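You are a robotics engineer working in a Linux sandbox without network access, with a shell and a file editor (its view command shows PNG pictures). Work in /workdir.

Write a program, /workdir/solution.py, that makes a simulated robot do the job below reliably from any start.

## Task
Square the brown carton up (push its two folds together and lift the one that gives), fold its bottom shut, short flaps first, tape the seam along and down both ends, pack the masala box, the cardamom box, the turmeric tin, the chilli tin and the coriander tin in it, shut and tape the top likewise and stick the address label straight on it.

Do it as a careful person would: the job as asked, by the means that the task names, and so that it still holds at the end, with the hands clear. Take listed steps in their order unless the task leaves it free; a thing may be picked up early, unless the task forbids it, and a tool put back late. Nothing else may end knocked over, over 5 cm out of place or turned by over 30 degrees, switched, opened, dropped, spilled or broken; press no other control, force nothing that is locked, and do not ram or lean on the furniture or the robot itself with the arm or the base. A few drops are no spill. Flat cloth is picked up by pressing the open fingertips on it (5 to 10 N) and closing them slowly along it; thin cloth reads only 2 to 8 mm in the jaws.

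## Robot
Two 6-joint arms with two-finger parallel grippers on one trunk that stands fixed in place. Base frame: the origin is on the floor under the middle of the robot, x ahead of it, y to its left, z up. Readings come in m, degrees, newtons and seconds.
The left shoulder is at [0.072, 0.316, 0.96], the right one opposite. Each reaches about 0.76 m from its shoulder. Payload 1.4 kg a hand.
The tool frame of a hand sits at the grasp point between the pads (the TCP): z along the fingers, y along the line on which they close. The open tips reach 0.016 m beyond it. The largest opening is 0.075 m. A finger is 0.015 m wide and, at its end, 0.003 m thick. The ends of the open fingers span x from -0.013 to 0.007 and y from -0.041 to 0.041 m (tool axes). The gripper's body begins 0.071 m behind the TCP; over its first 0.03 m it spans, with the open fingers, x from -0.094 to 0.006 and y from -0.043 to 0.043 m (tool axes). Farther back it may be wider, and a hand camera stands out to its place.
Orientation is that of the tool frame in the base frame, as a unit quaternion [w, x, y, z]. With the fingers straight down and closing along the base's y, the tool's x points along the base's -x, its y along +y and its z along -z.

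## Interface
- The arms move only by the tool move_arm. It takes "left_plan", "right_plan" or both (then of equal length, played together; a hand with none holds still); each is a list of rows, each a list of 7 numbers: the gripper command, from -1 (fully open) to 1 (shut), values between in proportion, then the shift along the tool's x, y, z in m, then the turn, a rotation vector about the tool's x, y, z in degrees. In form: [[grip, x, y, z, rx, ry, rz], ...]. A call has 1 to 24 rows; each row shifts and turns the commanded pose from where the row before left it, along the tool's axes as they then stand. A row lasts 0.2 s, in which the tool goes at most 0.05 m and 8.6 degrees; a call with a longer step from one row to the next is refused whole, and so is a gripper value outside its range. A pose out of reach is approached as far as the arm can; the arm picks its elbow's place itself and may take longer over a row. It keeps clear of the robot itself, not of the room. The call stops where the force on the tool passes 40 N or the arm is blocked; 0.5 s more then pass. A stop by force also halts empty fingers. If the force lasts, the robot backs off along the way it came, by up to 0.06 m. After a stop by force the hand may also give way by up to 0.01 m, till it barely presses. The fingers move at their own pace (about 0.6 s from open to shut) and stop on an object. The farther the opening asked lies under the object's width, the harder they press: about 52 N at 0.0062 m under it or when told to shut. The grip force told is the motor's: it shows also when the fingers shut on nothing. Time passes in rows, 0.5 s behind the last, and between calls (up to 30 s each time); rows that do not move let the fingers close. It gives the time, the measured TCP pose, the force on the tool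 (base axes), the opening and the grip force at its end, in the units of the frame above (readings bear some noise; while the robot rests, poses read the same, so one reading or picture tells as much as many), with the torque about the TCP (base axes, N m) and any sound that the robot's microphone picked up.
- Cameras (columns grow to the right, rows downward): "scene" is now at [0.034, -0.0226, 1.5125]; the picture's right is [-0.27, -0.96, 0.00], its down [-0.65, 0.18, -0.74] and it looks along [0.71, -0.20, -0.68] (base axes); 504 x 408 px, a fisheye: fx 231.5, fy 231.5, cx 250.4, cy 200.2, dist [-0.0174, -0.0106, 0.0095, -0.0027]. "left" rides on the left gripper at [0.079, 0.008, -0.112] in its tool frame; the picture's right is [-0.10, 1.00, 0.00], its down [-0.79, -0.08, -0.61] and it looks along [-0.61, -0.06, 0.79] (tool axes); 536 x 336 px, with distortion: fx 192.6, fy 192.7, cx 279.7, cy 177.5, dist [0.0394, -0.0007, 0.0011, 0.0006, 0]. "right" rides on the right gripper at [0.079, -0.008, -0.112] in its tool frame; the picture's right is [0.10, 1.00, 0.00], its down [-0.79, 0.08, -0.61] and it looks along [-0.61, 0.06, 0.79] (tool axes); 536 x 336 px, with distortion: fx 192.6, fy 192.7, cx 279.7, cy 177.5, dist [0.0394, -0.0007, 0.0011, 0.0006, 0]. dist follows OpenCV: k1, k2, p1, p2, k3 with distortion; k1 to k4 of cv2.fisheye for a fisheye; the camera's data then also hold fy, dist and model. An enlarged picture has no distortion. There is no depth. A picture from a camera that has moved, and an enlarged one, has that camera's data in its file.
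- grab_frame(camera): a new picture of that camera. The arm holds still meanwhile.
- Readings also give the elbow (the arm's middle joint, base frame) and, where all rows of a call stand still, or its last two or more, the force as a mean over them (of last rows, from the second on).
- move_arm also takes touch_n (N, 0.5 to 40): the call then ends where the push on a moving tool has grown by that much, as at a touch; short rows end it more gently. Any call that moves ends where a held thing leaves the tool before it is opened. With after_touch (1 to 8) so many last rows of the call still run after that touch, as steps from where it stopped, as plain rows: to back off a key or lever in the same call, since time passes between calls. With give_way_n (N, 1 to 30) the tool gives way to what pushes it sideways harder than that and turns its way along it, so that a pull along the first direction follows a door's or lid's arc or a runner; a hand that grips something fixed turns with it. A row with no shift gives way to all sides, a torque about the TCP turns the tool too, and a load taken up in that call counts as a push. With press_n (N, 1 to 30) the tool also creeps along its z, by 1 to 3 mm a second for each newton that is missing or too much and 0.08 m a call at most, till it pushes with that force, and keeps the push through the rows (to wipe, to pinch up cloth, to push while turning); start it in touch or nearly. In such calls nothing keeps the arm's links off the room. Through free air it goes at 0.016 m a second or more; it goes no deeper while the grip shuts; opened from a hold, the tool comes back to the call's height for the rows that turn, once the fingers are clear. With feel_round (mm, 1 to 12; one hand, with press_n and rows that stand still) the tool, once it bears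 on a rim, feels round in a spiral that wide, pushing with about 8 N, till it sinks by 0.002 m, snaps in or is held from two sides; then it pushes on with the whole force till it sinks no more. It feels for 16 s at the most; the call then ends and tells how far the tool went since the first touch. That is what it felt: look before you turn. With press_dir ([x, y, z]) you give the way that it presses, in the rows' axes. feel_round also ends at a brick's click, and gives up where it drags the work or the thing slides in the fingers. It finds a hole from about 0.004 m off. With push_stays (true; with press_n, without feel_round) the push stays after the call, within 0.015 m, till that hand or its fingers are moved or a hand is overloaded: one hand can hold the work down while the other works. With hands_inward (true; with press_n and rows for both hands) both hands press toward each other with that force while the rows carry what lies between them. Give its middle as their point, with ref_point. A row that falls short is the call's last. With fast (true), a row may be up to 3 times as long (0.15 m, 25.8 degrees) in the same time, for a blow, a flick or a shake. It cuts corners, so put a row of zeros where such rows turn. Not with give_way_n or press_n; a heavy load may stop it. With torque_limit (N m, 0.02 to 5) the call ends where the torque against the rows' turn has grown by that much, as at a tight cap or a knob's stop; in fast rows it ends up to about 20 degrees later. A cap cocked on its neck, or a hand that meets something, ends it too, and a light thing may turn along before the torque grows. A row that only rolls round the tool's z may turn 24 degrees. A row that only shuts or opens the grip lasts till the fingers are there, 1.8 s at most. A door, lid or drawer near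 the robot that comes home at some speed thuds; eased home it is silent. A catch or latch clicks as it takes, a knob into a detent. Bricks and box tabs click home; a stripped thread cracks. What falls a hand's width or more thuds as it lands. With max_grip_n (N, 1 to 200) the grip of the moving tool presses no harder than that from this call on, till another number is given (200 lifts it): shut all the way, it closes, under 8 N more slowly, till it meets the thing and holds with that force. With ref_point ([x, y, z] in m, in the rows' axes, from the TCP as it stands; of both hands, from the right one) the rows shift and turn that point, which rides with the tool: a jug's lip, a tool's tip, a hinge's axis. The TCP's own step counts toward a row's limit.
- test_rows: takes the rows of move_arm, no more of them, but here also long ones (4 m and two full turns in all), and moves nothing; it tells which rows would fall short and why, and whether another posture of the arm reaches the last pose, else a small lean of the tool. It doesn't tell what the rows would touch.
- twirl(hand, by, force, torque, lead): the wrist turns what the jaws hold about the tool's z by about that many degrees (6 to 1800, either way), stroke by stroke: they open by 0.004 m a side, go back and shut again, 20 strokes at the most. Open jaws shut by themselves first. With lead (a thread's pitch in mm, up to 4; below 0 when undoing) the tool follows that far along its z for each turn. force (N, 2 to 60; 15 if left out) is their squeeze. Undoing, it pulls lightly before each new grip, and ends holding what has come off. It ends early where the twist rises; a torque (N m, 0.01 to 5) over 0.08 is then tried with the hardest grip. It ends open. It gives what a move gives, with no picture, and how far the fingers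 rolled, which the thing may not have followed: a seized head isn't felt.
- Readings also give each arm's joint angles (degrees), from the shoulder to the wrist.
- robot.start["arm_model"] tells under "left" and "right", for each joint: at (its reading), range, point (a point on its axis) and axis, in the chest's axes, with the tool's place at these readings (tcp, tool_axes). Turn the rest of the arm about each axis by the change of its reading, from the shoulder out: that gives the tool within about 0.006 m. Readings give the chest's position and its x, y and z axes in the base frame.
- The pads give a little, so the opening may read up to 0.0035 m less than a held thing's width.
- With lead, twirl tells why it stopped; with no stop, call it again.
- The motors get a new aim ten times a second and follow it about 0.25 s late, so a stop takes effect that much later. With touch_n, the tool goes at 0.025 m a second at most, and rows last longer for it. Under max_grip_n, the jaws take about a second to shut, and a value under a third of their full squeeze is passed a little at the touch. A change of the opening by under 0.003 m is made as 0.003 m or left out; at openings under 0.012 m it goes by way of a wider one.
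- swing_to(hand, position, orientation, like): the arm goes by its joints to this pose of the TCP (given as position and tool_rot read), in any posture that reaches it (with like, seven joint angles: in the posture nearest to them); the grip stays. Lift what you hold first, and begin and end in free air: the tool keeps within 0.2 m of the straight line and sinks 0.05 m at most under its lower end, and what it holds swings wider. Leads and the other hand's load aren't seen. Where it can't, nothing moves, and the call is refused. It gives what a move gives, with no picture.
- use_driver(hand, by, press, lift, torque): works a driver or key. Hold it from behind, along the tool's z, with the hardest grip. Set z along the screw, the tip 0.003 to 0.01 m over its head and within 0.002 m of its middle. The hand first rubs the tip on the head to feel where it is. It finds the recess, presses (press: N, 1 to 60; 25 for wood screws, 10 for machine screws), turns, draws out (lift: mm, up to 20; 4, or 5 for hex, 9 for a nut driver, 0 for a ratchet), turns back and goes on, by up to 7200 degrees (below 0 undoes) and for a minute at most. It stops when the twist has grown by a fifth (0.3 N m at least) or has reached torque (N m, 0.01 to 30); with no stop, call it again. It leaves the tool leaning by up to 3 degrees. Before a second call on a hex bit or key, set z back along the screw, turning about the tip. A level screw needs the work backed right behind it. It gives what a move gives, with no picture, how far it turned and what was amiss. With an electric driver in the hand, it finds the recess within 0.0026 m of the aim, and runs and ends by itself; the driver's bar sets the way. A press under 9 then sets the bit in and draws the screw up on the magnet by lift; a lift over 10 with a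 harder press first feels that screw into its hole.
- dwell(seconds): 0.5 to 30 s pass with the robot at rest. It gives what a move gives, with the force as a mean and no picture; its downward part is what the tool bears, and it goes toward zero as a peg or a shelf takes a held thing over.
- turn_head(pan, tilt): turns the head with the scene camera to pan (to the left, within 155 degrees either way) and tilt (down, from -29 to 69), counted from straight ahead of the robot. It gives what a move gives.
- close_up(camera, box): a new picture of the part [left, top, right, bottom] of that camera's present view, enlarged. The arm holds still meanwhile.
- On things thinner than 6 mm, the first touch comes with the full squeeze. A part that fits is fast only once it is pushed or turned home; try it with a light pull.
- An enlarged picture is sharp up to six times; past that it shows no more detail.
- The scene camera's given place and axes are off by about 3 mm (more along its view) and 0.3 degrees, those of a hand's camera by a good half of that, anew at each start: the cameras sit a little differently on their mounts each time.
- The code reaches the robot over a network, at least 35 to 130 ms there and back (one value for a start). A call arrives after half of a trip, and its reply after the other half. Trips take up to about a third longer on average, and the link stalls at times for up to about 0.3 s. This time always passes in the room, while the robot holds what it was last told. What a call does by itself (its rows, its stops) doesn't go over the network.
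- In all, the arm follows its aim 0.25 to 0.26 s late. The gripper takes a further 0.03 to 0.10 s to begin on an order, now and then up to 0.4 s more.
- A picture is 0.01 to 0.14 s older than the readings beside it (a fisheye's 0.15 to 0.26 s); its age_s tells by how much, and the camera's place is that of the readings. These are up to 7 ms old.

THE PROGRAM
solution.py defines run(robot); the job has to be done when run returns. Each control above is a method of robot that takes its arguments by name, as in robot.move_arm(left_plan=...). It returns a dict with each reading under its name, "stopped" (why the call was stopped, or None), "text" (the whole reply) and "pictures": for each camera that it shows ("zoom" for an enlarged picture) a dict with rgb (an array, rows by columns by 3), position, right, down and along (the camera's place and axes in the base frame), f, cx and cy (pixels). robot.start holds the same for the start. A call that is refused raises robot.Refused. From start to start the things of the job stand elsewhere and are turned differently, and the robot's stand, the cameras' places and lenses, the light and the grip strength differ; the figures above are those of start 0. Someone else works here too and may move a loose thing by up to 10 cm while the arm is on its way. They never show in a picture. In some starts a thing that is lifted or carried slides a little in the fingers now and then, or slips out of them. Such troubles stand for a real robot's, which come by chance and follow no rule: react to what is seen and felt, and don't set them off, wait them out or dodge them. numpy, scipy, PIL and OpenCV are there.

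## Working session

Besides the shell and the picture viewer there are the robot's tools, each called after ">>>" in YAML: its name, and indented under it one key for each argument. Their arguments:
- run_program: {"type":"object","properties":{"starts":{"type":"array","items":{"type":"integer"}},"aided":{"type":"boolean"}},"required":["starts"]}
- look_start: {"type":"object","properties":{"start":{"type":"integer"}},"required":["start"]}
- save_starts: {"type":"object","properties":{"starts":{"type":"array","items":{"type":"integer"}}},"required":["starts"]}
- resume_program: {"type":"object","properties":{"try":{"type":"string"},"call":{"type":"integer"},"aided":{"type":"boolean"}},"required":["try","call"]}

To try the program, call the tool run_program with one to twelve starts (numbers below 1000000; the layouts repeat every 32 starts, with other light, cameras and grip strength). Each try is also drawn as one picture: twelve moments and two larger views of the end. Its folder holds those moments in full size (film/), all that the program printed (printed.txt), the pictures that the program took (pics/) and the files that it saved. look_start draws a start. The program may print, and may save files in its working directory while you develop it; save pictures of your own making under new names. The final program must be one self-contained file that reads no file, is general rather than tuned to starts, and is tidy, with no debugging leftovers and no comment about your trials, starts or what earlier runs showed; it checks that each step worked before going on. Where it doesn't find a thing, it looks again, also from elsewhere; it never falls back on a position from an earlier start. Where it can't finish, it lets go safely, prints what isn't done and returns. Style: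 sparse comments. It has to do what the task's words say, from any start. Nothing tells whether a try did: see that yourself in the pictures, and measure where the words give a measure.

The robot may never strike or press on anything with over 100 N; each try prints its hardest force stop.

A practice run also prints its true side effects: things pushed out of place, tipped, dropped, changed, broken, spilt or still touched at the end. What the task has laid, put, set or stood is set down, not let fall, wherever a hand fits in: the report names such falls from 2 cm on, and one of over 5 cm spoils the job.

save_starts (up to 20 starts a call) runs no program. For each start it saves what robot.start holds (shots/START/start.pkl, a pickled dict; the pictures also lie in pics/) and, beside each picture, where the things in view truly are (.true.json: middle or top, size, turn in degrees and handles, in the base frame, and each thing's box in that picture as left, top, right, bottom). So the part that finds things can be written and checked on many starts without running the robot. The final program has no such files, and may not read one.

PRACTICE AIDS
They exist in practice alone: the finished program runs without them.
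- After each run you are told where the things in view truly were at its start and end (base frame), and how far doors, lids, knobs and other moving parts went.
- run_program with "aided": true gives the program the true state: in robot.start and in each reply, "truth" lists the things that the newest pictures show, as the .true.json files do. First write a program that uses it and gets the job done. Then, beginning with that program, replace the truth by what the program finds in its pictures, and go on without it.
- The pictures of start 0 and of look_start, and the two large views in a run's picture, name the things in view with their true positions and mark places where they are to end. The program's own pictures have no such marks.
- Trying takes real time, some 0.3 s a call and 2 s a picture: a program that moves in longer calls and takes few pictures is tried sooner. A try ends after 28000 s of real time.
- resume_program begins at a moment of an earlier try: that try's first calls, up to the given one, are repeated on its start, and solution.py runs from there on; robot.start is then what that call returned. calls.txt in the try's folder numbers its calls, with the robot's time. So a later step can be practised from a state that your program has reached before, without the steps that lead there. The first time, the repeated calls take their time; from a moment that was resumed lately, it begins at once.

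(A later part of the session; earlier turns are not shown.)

```bash
cd /workdir/dev; cat job.py
```

```text
class Failed(Exception):
    pass


BENCH = (0.44, 0.02, 155.0)


class Box:
    """The standing carton: t runs along the seam to the robot's left, n across it away from the robot."""

    def __init__(self, x, y, yaw, rim):
        self.c, self.yaw = vec(x, y, rim), yaw
        self.t = yawed(yaw) @ X
        self.n = np.cross(self.t, Z)

    def at(self, s=0.0, w=0.0, h=0.0):
        return self.c + s * self.t + w * self.n + h * Z

    def block(self, above, around=0.0):
        high = self.c[2] + above - TABLE
        return [(self.at(h=above - high / 2), yawed(self.yaw), vec(LENGTH + around, WIDTH + around, high))]


def slab(pose, size, shift=(0, 0, 0)):
    """The block of a thing that stands on the table."""
    return vec(*pose[:2], TABLE + size[2] / 2) + yawed(pose[2]) @ shift, yawed(pose[2]), np.array(size)


def fingertip(arm, tip, R, push=None):
    """Waypoint that puts the shut fingers' tip there, pushing with that force."""
    p = tip - 0.016 * R[:, 2]
    return (*((p, R) if push is None else arm.loaded(p, R, (push, tip))), 1)


class Bench(Body):
    """Knows where things are on the table."""

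    def __init__(self, robot):
        super().__init__(robot)
        self.goods = {}
        self.gun = self.label = self.flat = None

    def rest(self, *arms):
        for a in arms or (self.L, self.R):
            p = vec(0.0, 0.54 if a is self.L else -0.44, 0.96)
            if np.linalg.norm(a.p - p) > 0.04:
                self.travel({a: (p, down(105 * a.side))})

    def back_off(self):
        """Sets down what the hands hold where it came from, and takes them clear."""
        for a in (self.L, self.R):
            a.resync()
            if a.source:
                with suppress(Upset):
                    p, R = a.source
                    self.travel({a: (p + 0.05 * Z, R)})
                    self.go(a, p, step=0.012)
            a.let_go()
        self.move({a: [(None, None, min(a.grip, opening(a.gap + 0.025)))] for a in (self.L, self.R)})
        for a in (self.L, self.R):
            with suppress(Upset):
                if self.room(a, a.q, a.gap)[0] < 0.02:
                    self.go(a, p := a.p + 0.04 * (Z - a.R[:, 2]), a.leant(p, a.R), step=0.02)
                self.rest(a)

    def persist(self, step, *args, tries=4):
        for left in range(tries, 0, -1):
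            try:
                return step(*args)
            except Upset as trouble:
                print('UPSET', step.__name__, args[:1], trouble)  #D
                self.back_off()
                if left == 1:
                    raise Failed(str(trouble))

    def without_arms(self, pic, spare=0.008):
        for a in (self.L, self.R):
            centres, radii = a.balls(a.q, a.gap, loaded=False)
            pic.cover(centres[0], radii + spare)
        return pic

    def look(self, at, half=80):
        """An enlarged picture from the head."""
        u = np.clip(self.whole.project(at), half, np.array(self.whole.rgb.shape[1::-1]) - half)
        reply = self.robot.close_up(camera='scene', box=[float(v) for v in (*(u - half), *(u + half))])
        pic = self.without_arms(Picture(reply['pictures']['zoom'], self.whole.blue, self.mount))
        shot(self, pic, reply)  #D
        return pic

    def glance(self, arm):
        reply = self.robot.grab_frame(camera=arm.name)
        pic = Picture(reply['pictures'][arm.name])
        shot(self, pic, reply)  #D
        return pic

    def on_table(self, p):
        x, low, high = self.card
        return self.edge - 0.02 < p[0] < (x - 0.01 if low - 0.02 < p[1] < high + 0.02 else 0.85) and self.ends[0] < p[1] < self.ends[1]

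    def survey(self):
        self.blocks['unseen'] = [slab((0.6, 0, 0), (0.8, 1.5, 0.09)), slab((0.8, 0, 0), (0.3, 0.6, 0.3)), slab((0.3, -0.72, 0), (1.5, 0.2, 1))]
        self.take(self.robot.turn_head(pan=0, tilt=58))
        self.rest()
        frame = self.robot.grab_frame(camera='scene')['pictures']['scene']
        self.mount = find_mount(self.without_arms(Picture(frame)))
        self.whole = Picture(frame, mount=self.mount)
        shot(self, self.whole)  #D
        self.edge, *self.ends, self.card = find_table(self.whole)
        x, low, high = self.card
        del self.blocks['unseen']
        self.blocks['card'] = [slab((x + 0.06, (low + high) / 2, 0), (0.12, high - low, 0.3))]
        self.blocks['wall'] = [slab((0.3, self.ends[0] - 0.12, 0), (1.5, 0.2, 1))]
        print('table', round(self.edge, 3), np.round(self.ends, 3), np.round(self.card, 3), (1000 * self.mount).round(1))  #D
        self.see_goods(*GOODS)
        self.see_tools()
        self.see_flat()
        self.gun_home = self.gun

    def search(self, what, places, find):
        """Looks at one place after the other till find makes something of the picture."""
        for at, half in places:
            if (found := find(self.look(vec(*at, TABLE + 0.03), half))) is not None:
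                return found
            self.rest()
        raise Failed(f'{what} is not to be seen')

    def note(self, name, pose):
        size = GOODS[name][0]
        self.goods[name] = pose
        self.blocks[name] = [slab(pose, size)] if size is PACKET else [slab((*pose[:2], a), size * (1, 0.45, 1)) for a in (0, 60, 120)]

    def see_goods(self, *names):
        missing = list(names)

        def find(pic):
            for name in list(missing):
                if (pose := find_goods(pic, name, lambda p: self.on_table(p) and p[1] > -0.12)) is not None:
                    err(self, name, pose)  #D
                    self.note(name, pose)
                    missing.remove(name)
            return None if missing else True

        self.search('one of the goods', (((0.42, 0.33), 100), ((0.35, 0.5), 65), ((0.6, 0.3), 65), ((0.45, 0.05), 80)), find)

    def note_gun(self, pose):
        self.gun = pose
        self.blocks['gun'] = [slab(pose, (0.112, 0.112, 0.058), (0.037, 0.0085, 0)), slab(pose, (0.14, 0.026, 0.042), (-0.084, -0.0178, 0)),
                              slab(pose, (0.08, 0.05, 0.058), (0.115, -0.038, 0))]

    def see_tools(self):
        def find(pic):
            gun, label = find_gun(pic, self.on_table), find_label(pic, lambda p: self.on_table(p) and p[1] < -0.1)
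            if gun is not None and label is not None:
                err(self, 'red tape gun', gun), err(self, 'address label', label)  #D
                self.note_gun(gun)
                self.label = label
                self.blocks['feeder'] = [slab(label, (0.12, 0.118, 0.075), (0.026, 0, 0)), slab(label, (0.114, 0.076, 0.075))]
                return True

        self.search('the tape gun or the label', (((0.42, -0.35), 85), ((0.45, -0.35), 115)), find)

    def see_flat(self):
        self.flat = self.search('the flat carton', (((0.42, 0.04), 85), ((0.45, 0.04), 115)), lambda pic: find_flat(pic, self.on_table))
        self.tube = vec(*self.flat, 2)
        self.blocks['carton'] = [slab(self.flat, (0.253, 0.37, 0.012))]
        err(self, 'flat', self.flat)  #D


GRASP_Z = TABLE + 0.028


class Handler(Bench):
    """Picks up and sets down the packets and tins with the left hand."""

    def best_pose(self, p, R, cost, gap, ignore, clear=0.012):
        """Index of the cheapest of these left-hand poses that is in reach, also from above, and has room."""
        L = self.L
        q, margin = L.chain.ik(p, R)
        ok = np.flatnonzero(np.minimum(margin, L.margin(p + 0.05 * Z, R)) > 4)
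        cost = cost + np.abs(q[:, 5]) * 0.6
        ok = ok[np.argsort(cost[ok])][:400]
        if len(ok):
            room = self.room(L, q[ok], gap, ignore=('table', 'carton', *ignore))
            if room.max() > 0:
                return ok[np.argmin(cost[ok] + 300 * np.maximum(clear - room, 0) + 50 * (room < 0))]

    def grasp(self, name, pitches, rolls=(0,)):
        """Orientation in which to take it, and its turn against the hand; None if there is none."""
        pose = self.goods[name]
        p = vec(*pose[:2], GRASP_Z)
        if GOODS[name][0] is TIN:
            yaws = [(heading(p - self.L.chain.base) + a, 0) for a in range(-90, 91, 15)]
        else:
            yaws = [(pose[2] + k + a, abs(a) / 7) for k in (0, 180) for a in (0, -11, 11, -22, 22)]
        ways = [(yawed(y) @ rot(Y, -a) @ rot(X, r) @ down(), c + abs(a - pitches[0]) / 10 + abs(r) / 4, a)
                for y, c in yaws for a in pitches for r in rolls]
        R, cost, pitch = (np.array(v) for v in zip(*ways))
        k = self.best_pose(np.tile(p, (len(R), 1)), R, cost, 0.075, (name,))
        return None if k is None else (R[k], pitch[k])

    def pick(self, name, way):
        L, pose = self.L, self.goods[name]
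        aim, (R, pitch) = vec(*pose[:2], GRASP_Z), way
        self.travel({L: (aim + 0.055 * Z, R, -1)})
        self.settle(L, within=0.004)
        seen = find_goods(self.glance(L), name, lambda p: np.linalg.norm((p - aim)[:2]) < 0.16)
        if seen is None:
            raise Upset(f'the {name} is not under the hand')
        across = unit(R[:, 1] * (1, 1, 0))
        off = lifted(seen - aim, 0)
        print('hover', name, pitch, round(1000 * off @ across), round(1000 * off @ np.cross(across, Z)), round(wrap(seen[2] - pose[2], 180)))  #D
        if abs(off @ across) > 0.018 or np.linalg.norm(off) > 0.02 + pitch ** 2 / 60000 or abs(wrap(seen[2] - pose[2], 180)) > 15 + pitch / 3:
            raise Upset(f'the {name} has been moved')
        aim = aim + across * (off @ across)
        self.go(L, aim, step=0.014)
        self.go(L, grip=1, max_grip_n=25)
        st(self, 'grip', L)  #D
        if not 0.03 < L.gap < 0.06:
            raise Upset(f'the {name} was missed')
        del self.blocks[name]
        L.load, L.source = np.array([[x, 0, 0.004, 0.026] for x in (-0.02, 0.02)]), (aim, R)
        self.go(L, aim + 0.045 * Z, step=0.025)

    def put(self, p, gap=0.075):
        L = self.L
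        self.go(L, p + 0.008 * Z, step=0.014)
        self.go(L, p - np.clip(L.p[2] - L.cp[2], -0.004, 0.008) * Z, step=0.008)
        st(self, 'put', L)  #D
        L.let_go()
        self.go(L, grip=opening(gap))

    def set_aside(self, name, zones):
        """Moves it to a free place near the left arm that lies in none of the zones."""
        L = self.L
        old = self.goods[name]
        way = self.grasp(name, range(0, 60, 8), (0, -12, 12))
        if way is None:
            raise Failed(f'the {name} is out of reach')
        spots = np.array([(x, y, GRASP_Z) for x in np.arange(self.edge + 0.045, 0.6, 0.015) for y in np.arange(0.3, self.ends[1] - 0.05, 0.015)])
        size = 0.03 if GOODS[name][0] is TIN else 0.045
        spots = spots[np.min([outside(spots, *k) for k in zones], axis=0) > size]
        apart = np.min([np.full(len(spots), 1.0)] + [outside(spots, *k) for n in self.goods if n != name for k in self.blocks[n]], axis=0) - size
        reach = np.linalg.norm((spots - L.chain.base)[:, :2], axis=1)
        cost = 100 * np.maximum(0.04 - apart, 0) + 40 * np.maximum(reach - (0.44 if size < 0.04 else 0.5), 0) + 1e3 * (apart < 0.008)
        cost += 3 * np.linalg.norm(spots[:, :2] - old[:2], axis=1) + 40 * np.maximum(0.27 - reach, 0)
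        ahead = heading(np.cross(way[0][:, 1], Z))
        ways = [(spots[k], yawed(y - ahead) @ way[0], cost[k], y) for k in np.argsort(cost)[:40]
                for y in heading(spots[k] - L.chain.base) + vec(0, -20, 20, -40, 40)]
        p, R, cost, yaw = (np.array(v) for v in zip(*ways))
        if (k := self.best_pose(p, R, cost, 0.075, (name,))) is None:
            raise Failed(f'there is no free place for the {name}')
        self.pick(name, way)
        self.travel({L: (p[k] + 0.045 * Z, R[k])})
        self.settle(L, within=0.004)
        self.put(p[k] - 0.001 * Z)
        self.note(name, vec(*p[k, :2], yaw[k] * (size > 0.04)))
        self.go(L, p[k] + 0.06 * Z)

    def clear(self, zones):
        for _ in range(12):
            inside = [n for n, pose in self.goods.items() if min(outside(goods_shape(n, pose)[0], *k).min() for k in zones) < -0.004]
            if not inside:
                return
            try:
                self.set_aside(min(inside, key=lambda n: (self.grasp(n, range(0, 60, 8), (0, -12, 12)) is None, -self.goods[n][1])), zones)
            except Upset as trouble:
                print('UPSET', trouble)  #D
                self.back_off()
                self.see_goods(*self.goods)
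        raise Failed('the goods could not be moved out of the way')


BENCH_ZONE = slab((0.41, 0.035, 0), (0.42, 0.47, 0.2))


class Squarer(Handler):
    """Makes a standing tube of the flat carton."""

    def flat_goal(self):
        """Where the right hand has room at the fold."""
        x = max(0.385, self.edge + 0.08)
        for y in np.arange(0, 0.16, 0.01):
            q, _ = self.R.chain.ik(vec(x + 0.01, y - 0.21, TABLE + 0.018), rot(X, -4) @ down())
            if self.room(self.R, q, 0, ignore=('table', 'carton', *GOODS))[0] > 0.016:
                break
        return vec(x, y, 0)

    def flat_zones(self):
        goal = self.flat_goal()
        way = [self.flat + (goal - self.flat) * (min(2 * s, 1), min(2 * s, 1), s) for s in np.linspace(0, 1, 9)]
        return [BENCH_ZONE, slab(goal, (0.15, 0.16, 0.2), (0.04, 0.25, 0)), slab(goal, (0.29, 0.49, 0.2), (0, 0.025, 0)),
                *(slab(pose, (0.28, 0.4, 0.2)) for pose in way)]

    def slide_flat(self):
        """Draws the flat carton in front of the robot, under a fingertip of each hand."""
        arms = (self.L, self.R)
        for _ in range(5):
            self.see_flat()
            off = self.flat_goal() - self.flat
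            if -0.025 < off[0] < 0.015 and -0.025 < off[1] < 0.008 and abs(off[2]) < 6:
                return
            self.clear(self.flat_zones())
            by = np.clip(off[2], -42, 42)

            def tip(a, s):
                return lifted(self.flat + off * min(1.6 * s, 1), TABLE + 0.008) + yawed(by * (s - 0.5)) @ vec(-0.03, 0.095 * a.side, 0)

            def press(a, s, h=0.0, force=0.0, draw=0.0):
                push = draw * unit(tip(a, s) - tip(a, s - 0.5) + 1e-6) - force * Z
                return fingertip(a, tip(a, s) + h * Z, a.leant(tip(a, s) + 0.07 * Z, down()), push)

            self.travel({a: press(a, 0, 0.04) for a in arms})
            self.settle(*arms, within=0.004)
            deep = self.feel({a: press(a, 0) for a in arms}, -Z)
            self.move({a: [press(a, s, -deep[a], 7, 3.5) for s in np.linspace(0, 1, 6)[1:]] for a in arms}, step=0.016, rest=1)
            st(self, 'drawn')  #D
            self.move({a: [press(a, 1, -deep[a], 3), press(a, 1, 0.05)] for a in arms}, step=0.016)
            self.rest()
        raise Failed('the flat carton could not be drawn into reach')

    def see_tube(self, near):
        self.tube = self.search('the carton', ((near[:2] + (0.02, 0.05), 85), (near[:2], 115)), lambda pic: find_tube(pic, near))
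        s, c = sincos(self.tube[3])
        self.blocks['carton'] = [slab(self.tube, (0.253, LENGTH + WIDTH * abs(c), WIDTH * s + 0.005), (0, 0.075 - 0.075 * c, 0))]
< truncated lines 327-330 >
...old that stays down."""
        F = yawed(pose[2])
        tip = vec(*pose[:2], self.floor + h) + F @ vec(0, 0.187 + off, 0)
        return fingertip(self.L, tip, F @ rot(X, -48) @ rot(Y, -5) @ down(), F @ vec(0, -force, -7 * (force > 0)))

    def lift_fold(self, tilt, squeeze):
        """Pushes the folds together and raises the right one."""
        L, R, pose = self.L, self.R, self.flat
        F = yawed(pose[2])
        fold, self.floor = vec(*pose[:2], TABLE) - 0.187 * F[:, 1], TABLE

        def push(force, inward, up, lean, onto=0.0):
            tip = fold + F @ vec(0, inward, up)
            return fingertip(R, tip, R.leant(tip + 0.016 * Z, F @ rot(X, lean) @ rot(Y, -5) @ down()), F @ vec(0, force, -onto))

        def arc(angle, force):
            s, c = sincos(angle)
            return push(force, WIDTH * (1 - c), WIDTH * s - 0.004, 10)

        self.travel({L: self.backstop(pose, 0, 0.018, 0.03), R: push(0, -0.016, 0.04, 6)})
        self.settle(L, R)
        deep = self.feel({L: self.backstop(pose, 0, 0.018), R: push(0, -0.016, 0, tilt)}, -Z)
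        self.floor, fold = TABLE - deep[L], fold - deep[R] * Z
        self.move({L: [self.backstop(pose, 7)], R: [push(7, 0, 0, tilt, 3)]}, step=0.006, rest=1)
        print('deep', deep.values()), st(self, 'touch')  #D
        fold = fold + F[:, 1] * ((R.tip - fold) @ F[:, 1])
        pose = pose + F[:, 1] * ((L.tip - lifted(pose, 0)) @ F[:, 1] - 0.187)
        self.move({L: [self.backstop(pose, f) for f in (14, squeeze, squeeze, squeeze)],
                   R: [push(14, 0, 0.015, tilt), push(squeeze, 0, 0.02, tilt), push(squeeze, 0, 0.022, tilt + 6), push(squeeze, 0, 0.025, tilt + 12)]},
                  step=0.005, turn=2, rest=1, strict=False)
        st(self, 'squeezed'), tr(self, 'now', 'brown carton')  #D
        angles = (22, 38, 55, 72, 88, 72, 55, 40)
        self.move({L: [self.backstop(pose, 6)] * len(angles), R: [arc(a, 8 if k < 2 else 4) for k, a in enumerate(angles)]}, step=0.014)
        tr(self, 'now', 'brown carton')  #D
        self.move({L: [self.backstop(pose, 0, 0.015, 0.004), self.backstop(pose, 0, 0.05, 0.07)], R: [push(0, -0.01, 0.075, 10), push(0, -0.02, 0.16, 10)]}, step=0.02)

    def overbend(self, most):
        """Shears the tube past square, so that it springs back to square."""
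        L, R, pose = self.L, self.R, self.tube.copy()
        F = yawed(pose[2])

        def hook(angle, h=0.0, back=0.0, push=(0, 0, 0)):
            s, c = sincos(angle)
            corner = vec(*pose[:2], TABLE) + F @ vec(0, -0.037 - WIDTH * c - back, WIDTH * s + 0.0065 + h)
            Rh = R.leant(corner + vec(0, 0.02, 0.02), F @ rot(X, 20) @ rot(Y, -10) @ down(), 3)
            ahead, up = Rh[:, 1] @ F[:, 1], Rh[2, 1]
            upper = corner + 0.042 * (ahead + up * min(c / s, up / ahead)) * F[:, 1]
            return (*R.loaded(upper - Rh @ vec(0, 0.021, 0.016), Rh, (F @ push, corner)), opening(0.042))

        start = np.clip(pose[3], 18, 90)
        self.travel({L: self.backstop(pose, 0, 0.025, 0.03), R: hook(start, 0.035, 0.012)})
        self.settle(L, R)
        self.move({L: [self.backstop(pose, 0, 0.02, 0.002), self.backstop(pose, 0, 0, 0.002)], R: [hook(start, 0, 0.012), hook(start, 0, 0.004)]}, step=0.01)
        angles = np.linspace(start, 100, 5)[1:]
        self.move({L: [self.backstop(pose, 3)] * 4, R: [hook(a, push=(0, 3, -np.interp(a, (50, 90), (0, 10)))) for a in angles]}, step=0.014, rest=1)
        st(self, 'hooked'), tr(self, 'now', 'brown carton')  #D
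        pose[:3] += F[:, 1] * np.clip((L.tip - lifted(pose, 0)) @ F[:, 1] - 0.187, 0, 0.02)
        self.move({L: [self.backstop(pose, 0, 0.04, 0.03), self.backstop(pose, 0, 0.13, 0.12)]})
        self.rest(L)
        self.move({R: [hook(a, push=(0, 1, -10)) for a in np.linspace(100, most, 5)[1:]]}, step=0.012, rest=8)
        st(self, 'over', R), tr(self, 'now', 'brown carton')  #D
        self.move({R: [hook(120), hook(100, 0.004), hook(80, 0.01), hook(75, 0.05, 0.03)]}, step=0.016)

    def attempt(self, step, *args):
        """Runs a step whose outcome is then looked at."""
        try:
            step(*args)
            self.rest()
        except Upset as trouble:
            print('UPSET', step.__name__, trouble)  #D
            self.back_off()

    def square(self):
        lifts, bends = [(-4, 23), (-8, 26), (0, 26), (-4, 29), (-4, 26)], [136, 141, 145, 145]
        while lifts and bends:
            if self.tube[3] < 15 or self.tube[3] < 45 and np.linalg.norm((self.tube[:3] - self.flat_goal()) * (1, 1, 0.003)) > 0.06:
                self.persist(self.slide_flat)
                self.clear(self.flat_zones())
                self.attempt(self.lift_fold, *lifts.pop(0))
            else:
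                self.clear([slab(self.tube, (0.15, 0.16, 0.2), (0.04, 0.24, 0)), slab(self.tube, (0.29, 0.49, 0.2), (0, 0.025, 0)), BENCH_ZONE])
                self.attempt(self.overbend, bends.pop(0))
            self.see_tube(self.tube)
            if self.tube[3] > 78:
                return
        raise Failed('the carton does not stay square')


ROLLER = vec(0.1425, -0.0505, 0)
CARRY_GRIP = (vec(-0.085, -0.0178, 0.026), down())
TAPE_GRIP = (vec(-0.047, -0.0178, 0.027), rot(Y, -15) @ tool(-Z, X))
GUN_BALLS = np.array([(x, -0.0178, 0.029, 0.017) for x in np.linspace(-0.14, -0.03, 6)]
                     + [(0.037 + 0.04 * np.cos(a), 0.0085 + 0.04 * np.sin(a), z, 0.015) for a in np.linspace(0, 6, 12) for z in (0.014, 0.044)]
                     + [(x, y, z, 0.012) for x, y in ((0.1425, -0.0505), (0.12, -0.04), (0.1, -0.03)) for z in (0.011, 0.047)])


def gun_hold(pose, grip, h=0.0):
    return vec(*pose[:2], TABLE + h) + yawed(pose[2]) @ grip[0], yawed(pose[2]) @ grip[1]


class Gunner(Squarer):
    """Handles the tape gun with the right hand."""

    def parking(self):
        """A place for the gun, clear of the carton, at which the hand can take it either way round."""
        poses = np.array([(x, y, a) for x in np.arange(0.3, 0.5, 0.015) for y in np.arange(-0.3, -0.12, 0.015) for a in range(-75, -24, 5)])
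        holds = [[np.array(v) for v in zip(*(gun_hold(k, grip, h) for k in poses))] for grip in (CARRY_GRIP, TAPE_GRIP) for h in (0, 0.065)]
        margin = np.min([self.R.margin(*hold) for hold in holds], axis=0)
        balls = np.array([placed([GUN_BALLS[:, :3]], k)[0] for k in poses])
        apart = [np.min([(outside(balls, *k) - GUN_BALLS[:, 3]).min(1) for k in blocks], axis=0) for blocks in
                 (self.blocks['feeder'] + self.blocks['card'], Box(*BENCH, TABLE + HEIGHT).block(0) + self.blocks['carton'])]
        inboard = balls[:, 6:, 0].min(1) - self.edge
        worth = np.min([margin / 6, apart[0] / 0.016, apart[1] / 0.035, inboard / 0.012], axis=0)
        print('parking', poses[worth.argmax()], worth.max().round(2))  #D
        if worth.max() < 0.3:
            raise Failed('there is no room for the tape gun')
        return poses[worth.argmax()]

    def take_gun(self, grip):
        R = self.R
        self.rest(R)
        self.see_tools()
        p, Rg = gun_hold(self.gun, grip)
        if min(R.margin(p, Rg), R.margin(p + 0.06 * Z, Rg)) < 0:
            raise Failed('the tape gun is out of reach')
        self.travel({R: (p + 0.06 * Z, Rg, -1)})
        self.settle(R)
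        pic = self.without_arms(self.glance(R), 0.002)
        seen = find_gun(pic, lambda q: True, [self.gun])
        off = None if seen is None else Rg.T @ (gun_hold(seen, grip)[0] - p)
        print('gun hover', seen is not None and ((1000 * off).round(), round(wrap(seen[2] - self.gun[2]), 1)))  #D
        if off is None or np.linalg.norm(off) > 0.022 or abs(wrap(seen[2] - self.gun[2])) > 12:
            raise Upset('the tape gun has been moved')
        p = p + 0.7 * off[1] * Rg[:, 1]
        self.go(R, p, step=0.012)
        self.go(R, grip=1, max_grip_n=200)
        st(self, 'gun', R)  #D
        if not 0.015 < R.gap < 0.04:
            raise Upset('the tape gun was missed')
        del self.blocks['gun']
        R.load, R.source = np.c_[(GUN_BALLS[:, :3] - grip[0]) @ grip[1], GUN_BALLS[:, 3]], (p, Rg)
        self.go(R, p + 0.06 * Z, step=0.02)

    def lay_gun(self, pose, grip):
        R = self.R
        p, Rg = gun_hold(pose, grip)
        self.travel({R: (p + 0.055 * Z, Rg)})
        self.settle(R, within=0.003)
        self.go(R, p - 0.001 * Z, step=0.01, rest=1)
        st(self, 'laid', R)  #D
        R.let_go()
        self.go(R, grip=-1)
        self.note_gun(pose)
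        self.go(R, p + 0.07 * Z, step=0.025)

    def move_gun(self, pose):
        self.take_gun(CARRY_GRIP)
        self.lay_gun(pose, CARRY_GRIP)

    def park_gun(self):
        self.park = self.parking()
        self.persist(self.move_gun, self.park)


UPSIDE_RIM, RIM = TABLE + HEIGHT + FLAP, TABLE + HEIGHT


def flap_hold(yaw, pitch):
    """The right hand on a flap that leads off toward yaw, pitched down."""
    F = yawed(yaw) @ rot(Y, pitch)
    z = F @ yawed(35) @ X
    return tool(z, np.cross(z, F[:, 2]))


class Folder(Gunner):
    """Stands the carton up, folds its flaps and turns it over."""

    def see_box(self, rim, flaps, near=None):
        near = vec(*self.box.c[:2], self.box.yaw) if near is None else np.array(near)
        pose = self.search('the carton', ((near[:2] + (0.03, 0), 75), (near[:2], 115)), lambda pic: find_box(pic, near, rim, flaps))
        self.box, self.flaps = Box(*pose[:3], rim), pose[3:]
        self.blocks['carton'] = self.box.block(FLAP * sincos(min(abs(self.flaps)))[1], 0.01 - 2 * FLAP * min(sincos(min(self.flaps))[0], 0))
        err(self, 'box', pose), tr(self, 'now')  #D

    def swing_up(self, edge, yaw, end, end_yaw, lying=True):
        """Takes an upper flap by its edge and stands the carton on its other end, with that edge at end."""
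        R = self.R
        first = 22 if lying else 88
        g, e = edge + 0.014 * (yawed(yaw) @ X if lying else -Z), end - 0.014 * Z
        Rg = flap_hold(yaw, first)
        self.travel({R: (g - 0.05 * Rg[:, 2] + 0.012 * lying * Z, Rg, opening(0.05))})
        self.settle(R, within=0.003)
        self.go(R, g, step=0.012)
        self.go(R, grip=1, max_grip_n=200)
        st(self, 'flap', R)  #D
        if not 0.0008 < R.gap < 0.008:
            raise Upset('the flap was missed')
        top = max(g[2] + 0.09, e[2] + 0.06)
        steps = ((0.05, g[2] + 0.05, 30), (0.3, top, 45), (0.75, top, 65), (1, e[2] + 0.04, 88)) if lying else [(s, e[2] + 0.025, 88) for s in (0, 0.5, 1)]
        self.move({R: [(lifted(g + (e - g) * s, z), flap_hold(yaw + (end_yaw - yaw) * s, pitch)) for s, z, pitch in steps]}, step=0.016, turn=5)
        self.go(R, e - 0.002 * Z, step=0.008)
        st(self, 'set', R), tr(self, 'brown carton')  #D
        self.go(R, grip=opening(0.04))
        self.blocks['carton'] = Box(*BENCH, end[2]).block(0, 0.01)
        self.go(R, R.cp - 0.05 * R.cR[:, 2])

    def stand_tube(self):
        self.rest()
        self.see_tube(self.tube)
        s, c = sincos(self.tube[3])
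        edge = vec(*self.tube[:2], TABLE + 0.002) + yawed(self.tube[2]) @ vec(-HEIGHT / 2 - FLAP, 0.085 - WIDTH * c, WIDTH * s)
        goal = Box(*BENCH, UPSIDE_RIM)
        self.swing_up(edge, self.tube[2], goal.at(-0.01, -WIDTH / 2, FLAP), heading(-goal.n))
        self.rest()
        self.see_box(UPSIDE_RIM, (0, 0, 0, 0), BENCH)

    def flap_pose(self, arm, short, angle, face=1, force=0.0):
        """The shut fingertips on the flap of that arm's side, from outside (face 1) or from inside."""
        t, n = self.box.t, self.box.n
        inward = -arm.side * (t if short else n)
        hinge = self.box.c - inward * (LENGTH if short else WIDTH) / 2
        if short and arm.side > 0:
            R = tool(-Z + np.interp(angle, (30, 120), (0.7, 0.45)) * inward, t)
        elif short:
            R, hinge = tool(-Z + np.interp(angle, (-30, 0, 120), (0.95, 0.75, 0.45)) * n, -n), hinge - 0.015 * n
        elif arm.side > 0:
            R, hinge = tool(-Z + 0.8 * inward - 0.7 * t, t), hinge - np.interp(angle, (0, 45), (0, 0.035)) * t
        else:
            R = tool(-Z + 0.6 * inward - 0.1 * t, t)
        s, c = sincos(angle)
        along, normal = s * inward + c * Z, face * (s * Z - c * inward)
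        tip = hinge + 0.056 * along + 0.006 * normal
        if face * angle < 0:
            tip = hinge + FLAP * along - 0.02 * Z - 0.006 * face * inward
        return fingertip(arm, tip, arm.leant(tip - 0.016 * R[:, 2], R, 2), -force * normal)

    def bar_pose(self, h):
        """The slanted back of the right fingers level over both short flaps."""
        R = rot(self.box.t, -5) @ tool(-Z - 0.79 * self.box.t, -self.box.t)
        return self.box.at(-0.058, -0.027, h) - R @ vec(-0.005, 0, 0.016), R, 1

    def reach_flaps(self, arms, short, angle, face=1):
        goal = {a: self.flap_pose(a, short, angle, face) for a in arms}
        over = {a: lifted(p, self.box.c[2] + 0.11) for a, (p, R, _) in goal.items()}
        self.travel({a: (over[a], a.leant(over[a], goal[a][1]), 1) for a in arms})
        self.settle(*arms, within=0.004)
        self.move({a: [goal[a]] for a in arms}, step=0.02)

    def sweep(self, arms, short, start, end, face=1, force=0.0):
        angles = np.linspace(start, end, 2 + int(abs(end - start) / 15))[1:]
        self.move({a: [self.flap_pose(a, short, k, face, force) for k in angles] for a in arms}, step=0.016, rest=int(force > 0))

    def rise(self, *arms):
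        self.move({a: [(p := lifted(a.cp, self.box.c[2] + 0.11), a.leant(p, a.cR))] for a in arms})

    def shut_flaps(self):
        L, R, box = self.L, self.R, self.box
        start = min(min(self.flaps) - 15, -15)
        self.reach_flaps((L, R), True, start)
        self.sweep((L, R), True, start, 125, force=2)
        tr(self, 'now', 'brown carton')  #D
        self.sweep((L, R), True, 125, 50)
        self.rise(L, R)
        tr(self, 'now', 'brown carton')  #D
        self.reach_flaps((L,), False, start)
        self.travel({R: self.bar_pose(0.1)})
        self.move({R: [self.bar_pose(0.05)]})
        self.settle(R)
        self.move({R: [self.bar_pose(-0.004)]}, step=0.012, rest=1)
        tr(self, 'now', 'brown carton')  #D
        self.sweep((L,), False, start, 54, force=3)
        st(self, 'long'), tr(self, 'now', 'brown carton')  #D
        self.move({R: [self.bar_pose(0.055)]}, step=0.025)
        self.move({R: [self.bar_pose(0.085), self.bar_pose(0.12)], L: [self.flap_pose(L, False, a, 1, 3) for a in (62, 80)]}, step=0.02)
        tr(self, 'now', 'brown carton')  #D
        self.blocks['carton'] = box.block(0.07, 0.01)
        self.reach_flaps((R,), False, start)
        self.sweep((R,), False, start, 80, force=3)
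        self.sweep((L, R), False, 80, 93, force=3)
        st(self, 'shut'), tr(self, 'now', 'brown carton')  #D
        self.sweep((L, R), False, 93, 35)
        self.rise(L, R)
        self.blocks['carton'] = box.block(0.055, 0.01)
        self.rest()
        self.see_box(box.c[2], (90, 90, 50, 50))
```

```bash
cd /workdir/dev; cat dbg.py; cat mk.sh; cat ../lg; sed -n 325,332p job.py; ls old; cat lay.py off.py offsee.py t26.py
```

```text
# ---- development helpers ----
from PIL import Image
import pickle, time, glob, copy, sys
np.set_printoptions(precision=4, suppress=True, linewidth=200)
NPIC = [0]
def shot(b, v, reply=None):
    NPIC[0] += 1
    f = sys._getframe(2); names = []
    while f and len(names) < 1:
        if f.f_code.co_name not in ('search', 'find', '<lambda>', 'look', 'glance'): names.append(f.f_code.co_name)
        f = f.f_back
    name = 'p%03d_%s' % (NPIC[0], names[0])
    Image.fromarray(v.rgb).save(name + '.png')
    if reply and reply.get('truth'): b.last['truth'] = reply['truth']
    d = {k: getattr(v, k) for k in ('o', 'R', 'K', 'fisheye', 'dist', 'blue')}
    d.update(truth=reply and reply.get('truth'), q=(b.L.q, b.R.q), gap=(b.L.gap, b.R.gap), free=np.packbits(v.free > 0))
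    pickle.dump(d, open(name + '.pkl', 'wb'))
def st(b, tag, *arms):
    for a in arms or (b.L, b.R):
        print('  ', tag, a.name[0], 't%.0f' % b.last['t'], a.p.round(3), 'e', (1000 * (a.p - a.cp)).round().astype(int), 'F', a.force.round().astype(int), 'gap %.1f' % (1000 * a.gap))
def tr(b, *keys):
    out = []
    for t in b.last.get('truth') or []:
        n = t['name'].replace('brown carton ', '')
        if 'now' in t and 'now' in keys: out.append('%s=%.0f' % (''.join(w[0] for w in n.split()), t['now']))
        elif t['name'] in keys: out.append('%s %s %s tilt %s' % (n, t.get('centre', t.get('top')), t.get('yaw'), t.get('tilt')))
    print('   truth:', ' '.join(sorted(out)))
def thing(b, name):
    for t in b.last.get('truth') or []:
        if t['name'] == name: return t
def err(b, name, pose):
    t = thing(b, name if name not in ('flat', 'tube', 'box') else 'brown carton'); more = ''
    if not t: return print('seen', name, np.round(pose, 3)) if 'gun' not in name else None
    c, yaw = np.array(t['centre']), t['yaw']
    if name in ('flat', 'tube'):
        yaw += 90; c = c - 0.075 * yawed(yaw) @ Y
        w = thing(b, 'brown carton left wall') or thing(b, 'brown carton right wall'); more = w and w['now']
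    if name == 'address label': yaw += 90
    if name == 'box':
        d = min((s * 0.0765 * yawed(yaw) @ Y for s in (1, -1)), key=lambda d: np.linalg.norm((c + d)[:2] - pose[:2])); c = c + d; more = t['tilt']
    e = (1000 * (pose[:2] - c[:2])).round()
    if name not in ('box', 'tube', 'flat'):
        if np.abs(e).max() < 5.5 and ('tin' in name or abs(wrap(pose[2] - yaw, 180)) < 6): return
    print('seen', name, np.round(pose, 3), 'err', e, round(wrap(pose[2] - yaw, 180), 1), more)
_take = Body.take
_KNOWN = ('stopped', 'text', 'truth', 'pictures', 'chest', 'head pan', '_position', '_tool_rot', '_contact_force', '_mean force', '_wrist_torque', '_finger_gap', '_gripper_force', '_joint angles', '_elbow', 'joints allow', 'stops so far')
def _logtake(self, r):
    for k in r:
        if k != 't' and not any(s in k for s in _KNOWN): print('   [t=%s] %s: %s' % (r.get('t'), k, r[k]))
    if r.get('stopped'): print('   [t=%s] STOP %s' % (r.get('t'), r['stopped'].split(';')[0].split('(the read')[0]))
    return _take(self, r)
Body.take = _logtake
_route = Body.route
def _logroute(self, arm, goal, gap, **k):
    way = _route(self, arm, goal, gap, **k)
    Q = np.vstack([np.linspace(a, b, 2 + int(np.abs(b - a).max() / 0.07)) for a, b in zip(way, way[1:])])
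    r = self.room(arm, Q, gap)
    if r.min() < min(r[0], r[-1], 0.015) - 0.006 or r[-1] < -0.004: print('   TIGHT route', arm.name, r[[0, r.argmin(), -1]].round(3), sys._getframe(2).f_code.co_name)
    return way
Body.route = _logroute
class Counted:
    def __init__(self, robot): self.__dict__.update(real=robot, n=0)
    def __getattr__(self, k):
        v = getattr(self.real, k)
        if k in ('start', 'Refused'): return v
        def call(*a, **kw):
            self.n += 1
            return v(*a, **kw)
        return call
def _key(b): return np.r_[b.last['t'] * 0.002, b.L.p, b.R.p]
def mark(b, name):
    b.go(b.R)
    d = {k: v for k, v in b.__dict__.items() if k not in ('robot', 'L', 'R', 'last', 'whole', 'box')}
    d['whole'] = {k: getattr(b.whole, k) for k in ('o', 'R', 'K', 'fisheye', 'dist', 'blue', 'rgb')}
    if getattr(b, 'box', None): d['box'] = (*b.box.c[:2], b.box.yaw, b.box.c[2])
    arms = [{k: getattr(x, k) for k in ('cp', 'cR', 'sent', 'trim', 'twist', 'grip', 'load', 'source')} for x in (b.L, b.R)]
    pickle.dump((_key(b), name, d, arms, b.robot.n), open('mark_%03d_%s.pkl' % (b.robot.n, name), 'wb'))
    print('== %s @%d t=%.0f cpu=%.0f' % (name, b.robot.n, b.last['t'], time.process_time()))
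def resume(b):
    b.robot = Counted(b.robot)
    if b.last['t'] < 0.5: return None
    best = min(((np.abs(m[0] - _key(b)).sum(), i, m) for i, m in enumerate(pickle.load(open(f, 'rb')) for f in sorted(glob.glob('/workdir/runs/*/mark_*.pkl'))[::-1][:500])), key=lambda k: (round(k[0], 3), k[1]))
    _, name, d, arms, b.robot.n = best[2]
    w = Picture.__new__(Picture); w.__dict__.update(d['whole']); d['whole'] = w
    if 'box' in d: d['box'] = Box(*d['box'])
    b.__dict__.update(d)
    for x, s in zip((b.L, b.R), arms): x.__dict__.update(s)
    print('resumed after', name, round(best[0], 4))
    return name
import builtins
LOG = open('log.txt', 'w')
def print(*a, **k):
    builtins.print(*a, file=LOG, flush=True)
def stages(b, names, last=None):
    done = resume(b)
    for name in names[names.index(done) + 1 if done else 0:]:
        try: getattr(b, name)()
        except (Failed, Upset) as e:
            builtins.print('FAILED', name, e); print('FAILED', name, e); b.look(vec(0.42, 0, 0.8), 110); tr(b, 'now', 'brown carton'); return
        mark(b, name)
        if name == last: return
#!/bin/bash
cd /workdir/dev; cat base.py see.py job.py dbg.py "$@" > /workdir/solution.py; python3 -m py_compile /workdir/solution.py; python3 -m pyflakes /workdir/solution.py 2>/dev/null
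#!/bin/bash
# usage: lg RUN [pattern of the stage to start from]
for d in /workdir/runs/$1_*; do echo "#### $d"; if [ -n "$2" ]; then sed -n "/$2/,\$p" $d/log.txt; else cat $d/log.txt; fi | sed 's/np.float64//g; s/brown carton /bc /g; s/=-0/=0/g; s/   */ /g' | cut -c1-200; done
        s, c = sincos(self.tube[3])
        self.blocks['carton'] = [slab(self.tube, (0.253, LENGTH + WIDTH * abs(c), WIDTH * s + 0.005), (0, 0.075 - 0.075 * c, 0))]
        err(self, 'tube', self.tube)  #D

    def backstop(self, pose, force, off=0.0, h=0.0):
        """The left fingertip on the table at the fold that stays down."""
        F = yawed(pose[2])
        tip = vec(*pose[:2], self.floor + h) + F @ vec(0, 0.187 + off, 0)
base.py
boxlib.py
calib0.py
dbg.py
e1.py
e10.py
e11.py
e12.py
e13.py
e14.py
e15.py
e16.py
e17.py
e18.py
e19.py
e2.py
e20.py
e21.py
e22.py
e23.py
e24.py
e25.py
e26.py
e27.py
e28.py
e29.py
e3.py
e30.py
e31.py
e32.py
e33.py
e34.py
e4.py
e5.py
e6.py
e7.py
e8.py
e9.py
flaplib.py
gunlib.py
job.py
kin.py
ov.py
see.py
sq.py
t1.py
t10.py
t11.py
t12.py
t13.py
t2.py
t20.py
t21.py
t22.py
t23.py
t3.py
t4.py
t5.py
t6.py
t7.py
t8.py
t9.py
tapelib.py
truthsee.py
from off import *
import json
def layout(s):
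    T={}
    for c in ['scene','left','right']:
        for t in json.load(open(f'/workdir/shots/{s}/pics/000_{c}.true.json'))['things']: T[t['name']]=t
    return T
def flat(T):
    t=T['brown carton inside']; u=rot(Z,t['yaw'])@X; w=rot(Z,t['yaw'])@Y
    return np.array(t['top'])*vec(1,1,0)+0.045*w+0.075*u,u,w
if __name__=='__main__':
  W=np.full((4*420,8*260,3),255,np.uint8)
  for s in range(32):
    T=layout(s); c,u,w=flat(T)
    def px(p): return (int(s%8*260+130-(p[1])*190),int(s//8*420+300-p[0]*190))
    im=np.full((330,520,3),255,np.uint8)
    def px(p): return (int(260-p[1]*380),int(330-p[0]*380))
    def rect(c,u,w,a,b,col): cv2.polylines(im,[np.array([px(c+u*i*a/2+w*j*b/2) for i,j in((1,1),(1,-1),(-1,-1),(-1,1))])],True,col,2)
    rect(c,u,w,0.37,0.25,(0,100,160)); rect(c,u,w,0.37,0.1,(0,100,160))
    for k,t in T.items():
        if 'size' in t and 'carton' not in k:
            if 'tin' in k: cv2.circle(im,px(t['centre']),10,(0,150,0),2)
            else: rect(np.array(t['centre']),rot(Z,t['yaw'])@X,rot(Z,t['yaw'])@Y,*t['size'][:2],(0,0,255) if 'gun' in k else (200,0,0))
    for y in(0.3,-0.3): cv2.circle(im,px((0.06,y)),5,(0,0,0),-1); cv2.circle(im,px((0.06,y)),int(0.48*380),(200,200,200),1)
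    cv2.putText(im,'%d yaw %d'%(s,T['brown carton inside']['yaw']),(5,20),0,0.7,(0,0,0),2); cv2.rectangle(im,(0,0),(519,329),(0,0,0),1)
    globals().setdefault('ims',[]).append(im)
  cv2.imwrite('/tmp/a.png',cv2.resize(np.vstack([np.hstack(ims[i:i+4]) for i in range(0,32,4)]),None,fx=.7,fy=.7,interpolation=cv2.INTER_AREA))
import sys; sys.path.insert(0,'/workdir/dev')
from base import *
import pickle
np.set_printoptions(precision=3, suppress=True, linewidth=200)
S=pickle.load(open('/workdir/shots/4/start.pkl','rb'))
L,R=Arm('left',S),Arm('right',S)
def loadview(f):
    v=View.__new__(View); v.__dict__.update(pickle.load(open(f,'rb'))); return v
def chk(a,p,Rm,tag=''):
    q,m=a.chain.ik(np.array(p,float),Rm); print(tag,a.name,np.array(p),np.degrees(q).round(0),round(m,1)); return m
from off import *
from lay import layout, flat
import glob, json, time
exec(open('/workdir/dev/see.py').read())
def loadpic(f, blue=None, mount=np.zeros(6)):
    d = pickle.load(open(f, 'rb')); K = d['K']
    return Picture(dict(rgb=d['rgb'], position=d['o'], right=d['R'][:, 0], down=d['R'][:, 1], along=d['R'][:, 2], f=K[0, 0], fy=K[1, 1], cx=K[0, 2], cy=K[1, 2], dist=d['dist'], model='fisheye' if d['fisheye'] else 'pin'), blue, mount)
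def draw(im, pic, parts, col=(0, 255, 0)):
    cv2.drawContours(im, cv2.findContours(pic.mask(parts), cv2.RETR_LIST, cv2.CHAIN_APPROX_NONE)[0], -1, col, 1)
from off import *
import itertools
def way(edge, d0, off, half, c, a1, height, skew, p0, sign):
    def hold(a, pitch):
        F = yawed(a) @ rot(Y, pitch)
        z = F @ yawed(skew) @ X
        return tool(z, sign * np.cross(F @ Z, z))
    R0 = hold(d0, p0); g = edge + yawed(d0) @ vec(0.014, off, 0)
    e = c + yawed(a1) @ vec(half, off, TABLE + height - 0.014)
    top = max(g[2] + 0.09, e[2] + 0.07)
    W = [(g - 0.045 * R0[:, 2] + 0.012 * Z, R0), (g, R0)]
    W += [(g + (e - g) * s * vec(1, 1, 0) + (z - g[2]) * Z, hold(d0 + (a1 - d0) * s, p)) for s, z, p in
           ((0.05, g[2] + 0.05, 30), (0.25, top, 45), (0.6, top, 65), (1, e[2] + 0.045, 88), (1, e[2], 88))]
    W.append((e - 0.05 * W[-1][1][:, 2], W[-1][1]))
    return W
for x, y in ((0.39, 0.0), (0.39, 0.07), (0.39, 0.13), (0.42, 0.13)):
    res = []
    for arm, a1, skew, sign, off, p0 in itertools.product((L, R), (65, -115), (-35, -20, 0, 20, 35), (1, -1), (-0.06, -0.03, 0, 0.03), (22,)):
        W = way(vec(x - 0.1265, y + 0.075 - 0.015, 0.893), 0, off, 0.075, vec(0.44, 0.02, 0), a1, 0.253, skew, p0, sign)
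        m = [int(arm.margin(*w)) for w in W]; res.append((min(m), arm.name, a1, skew, sign, off, m))
    print(x, y)
    for n in ('left', 'right'):
        for r in sorted([r for r in res if r[1] == n], reverse=True)[:3]: print('  ', r)
```

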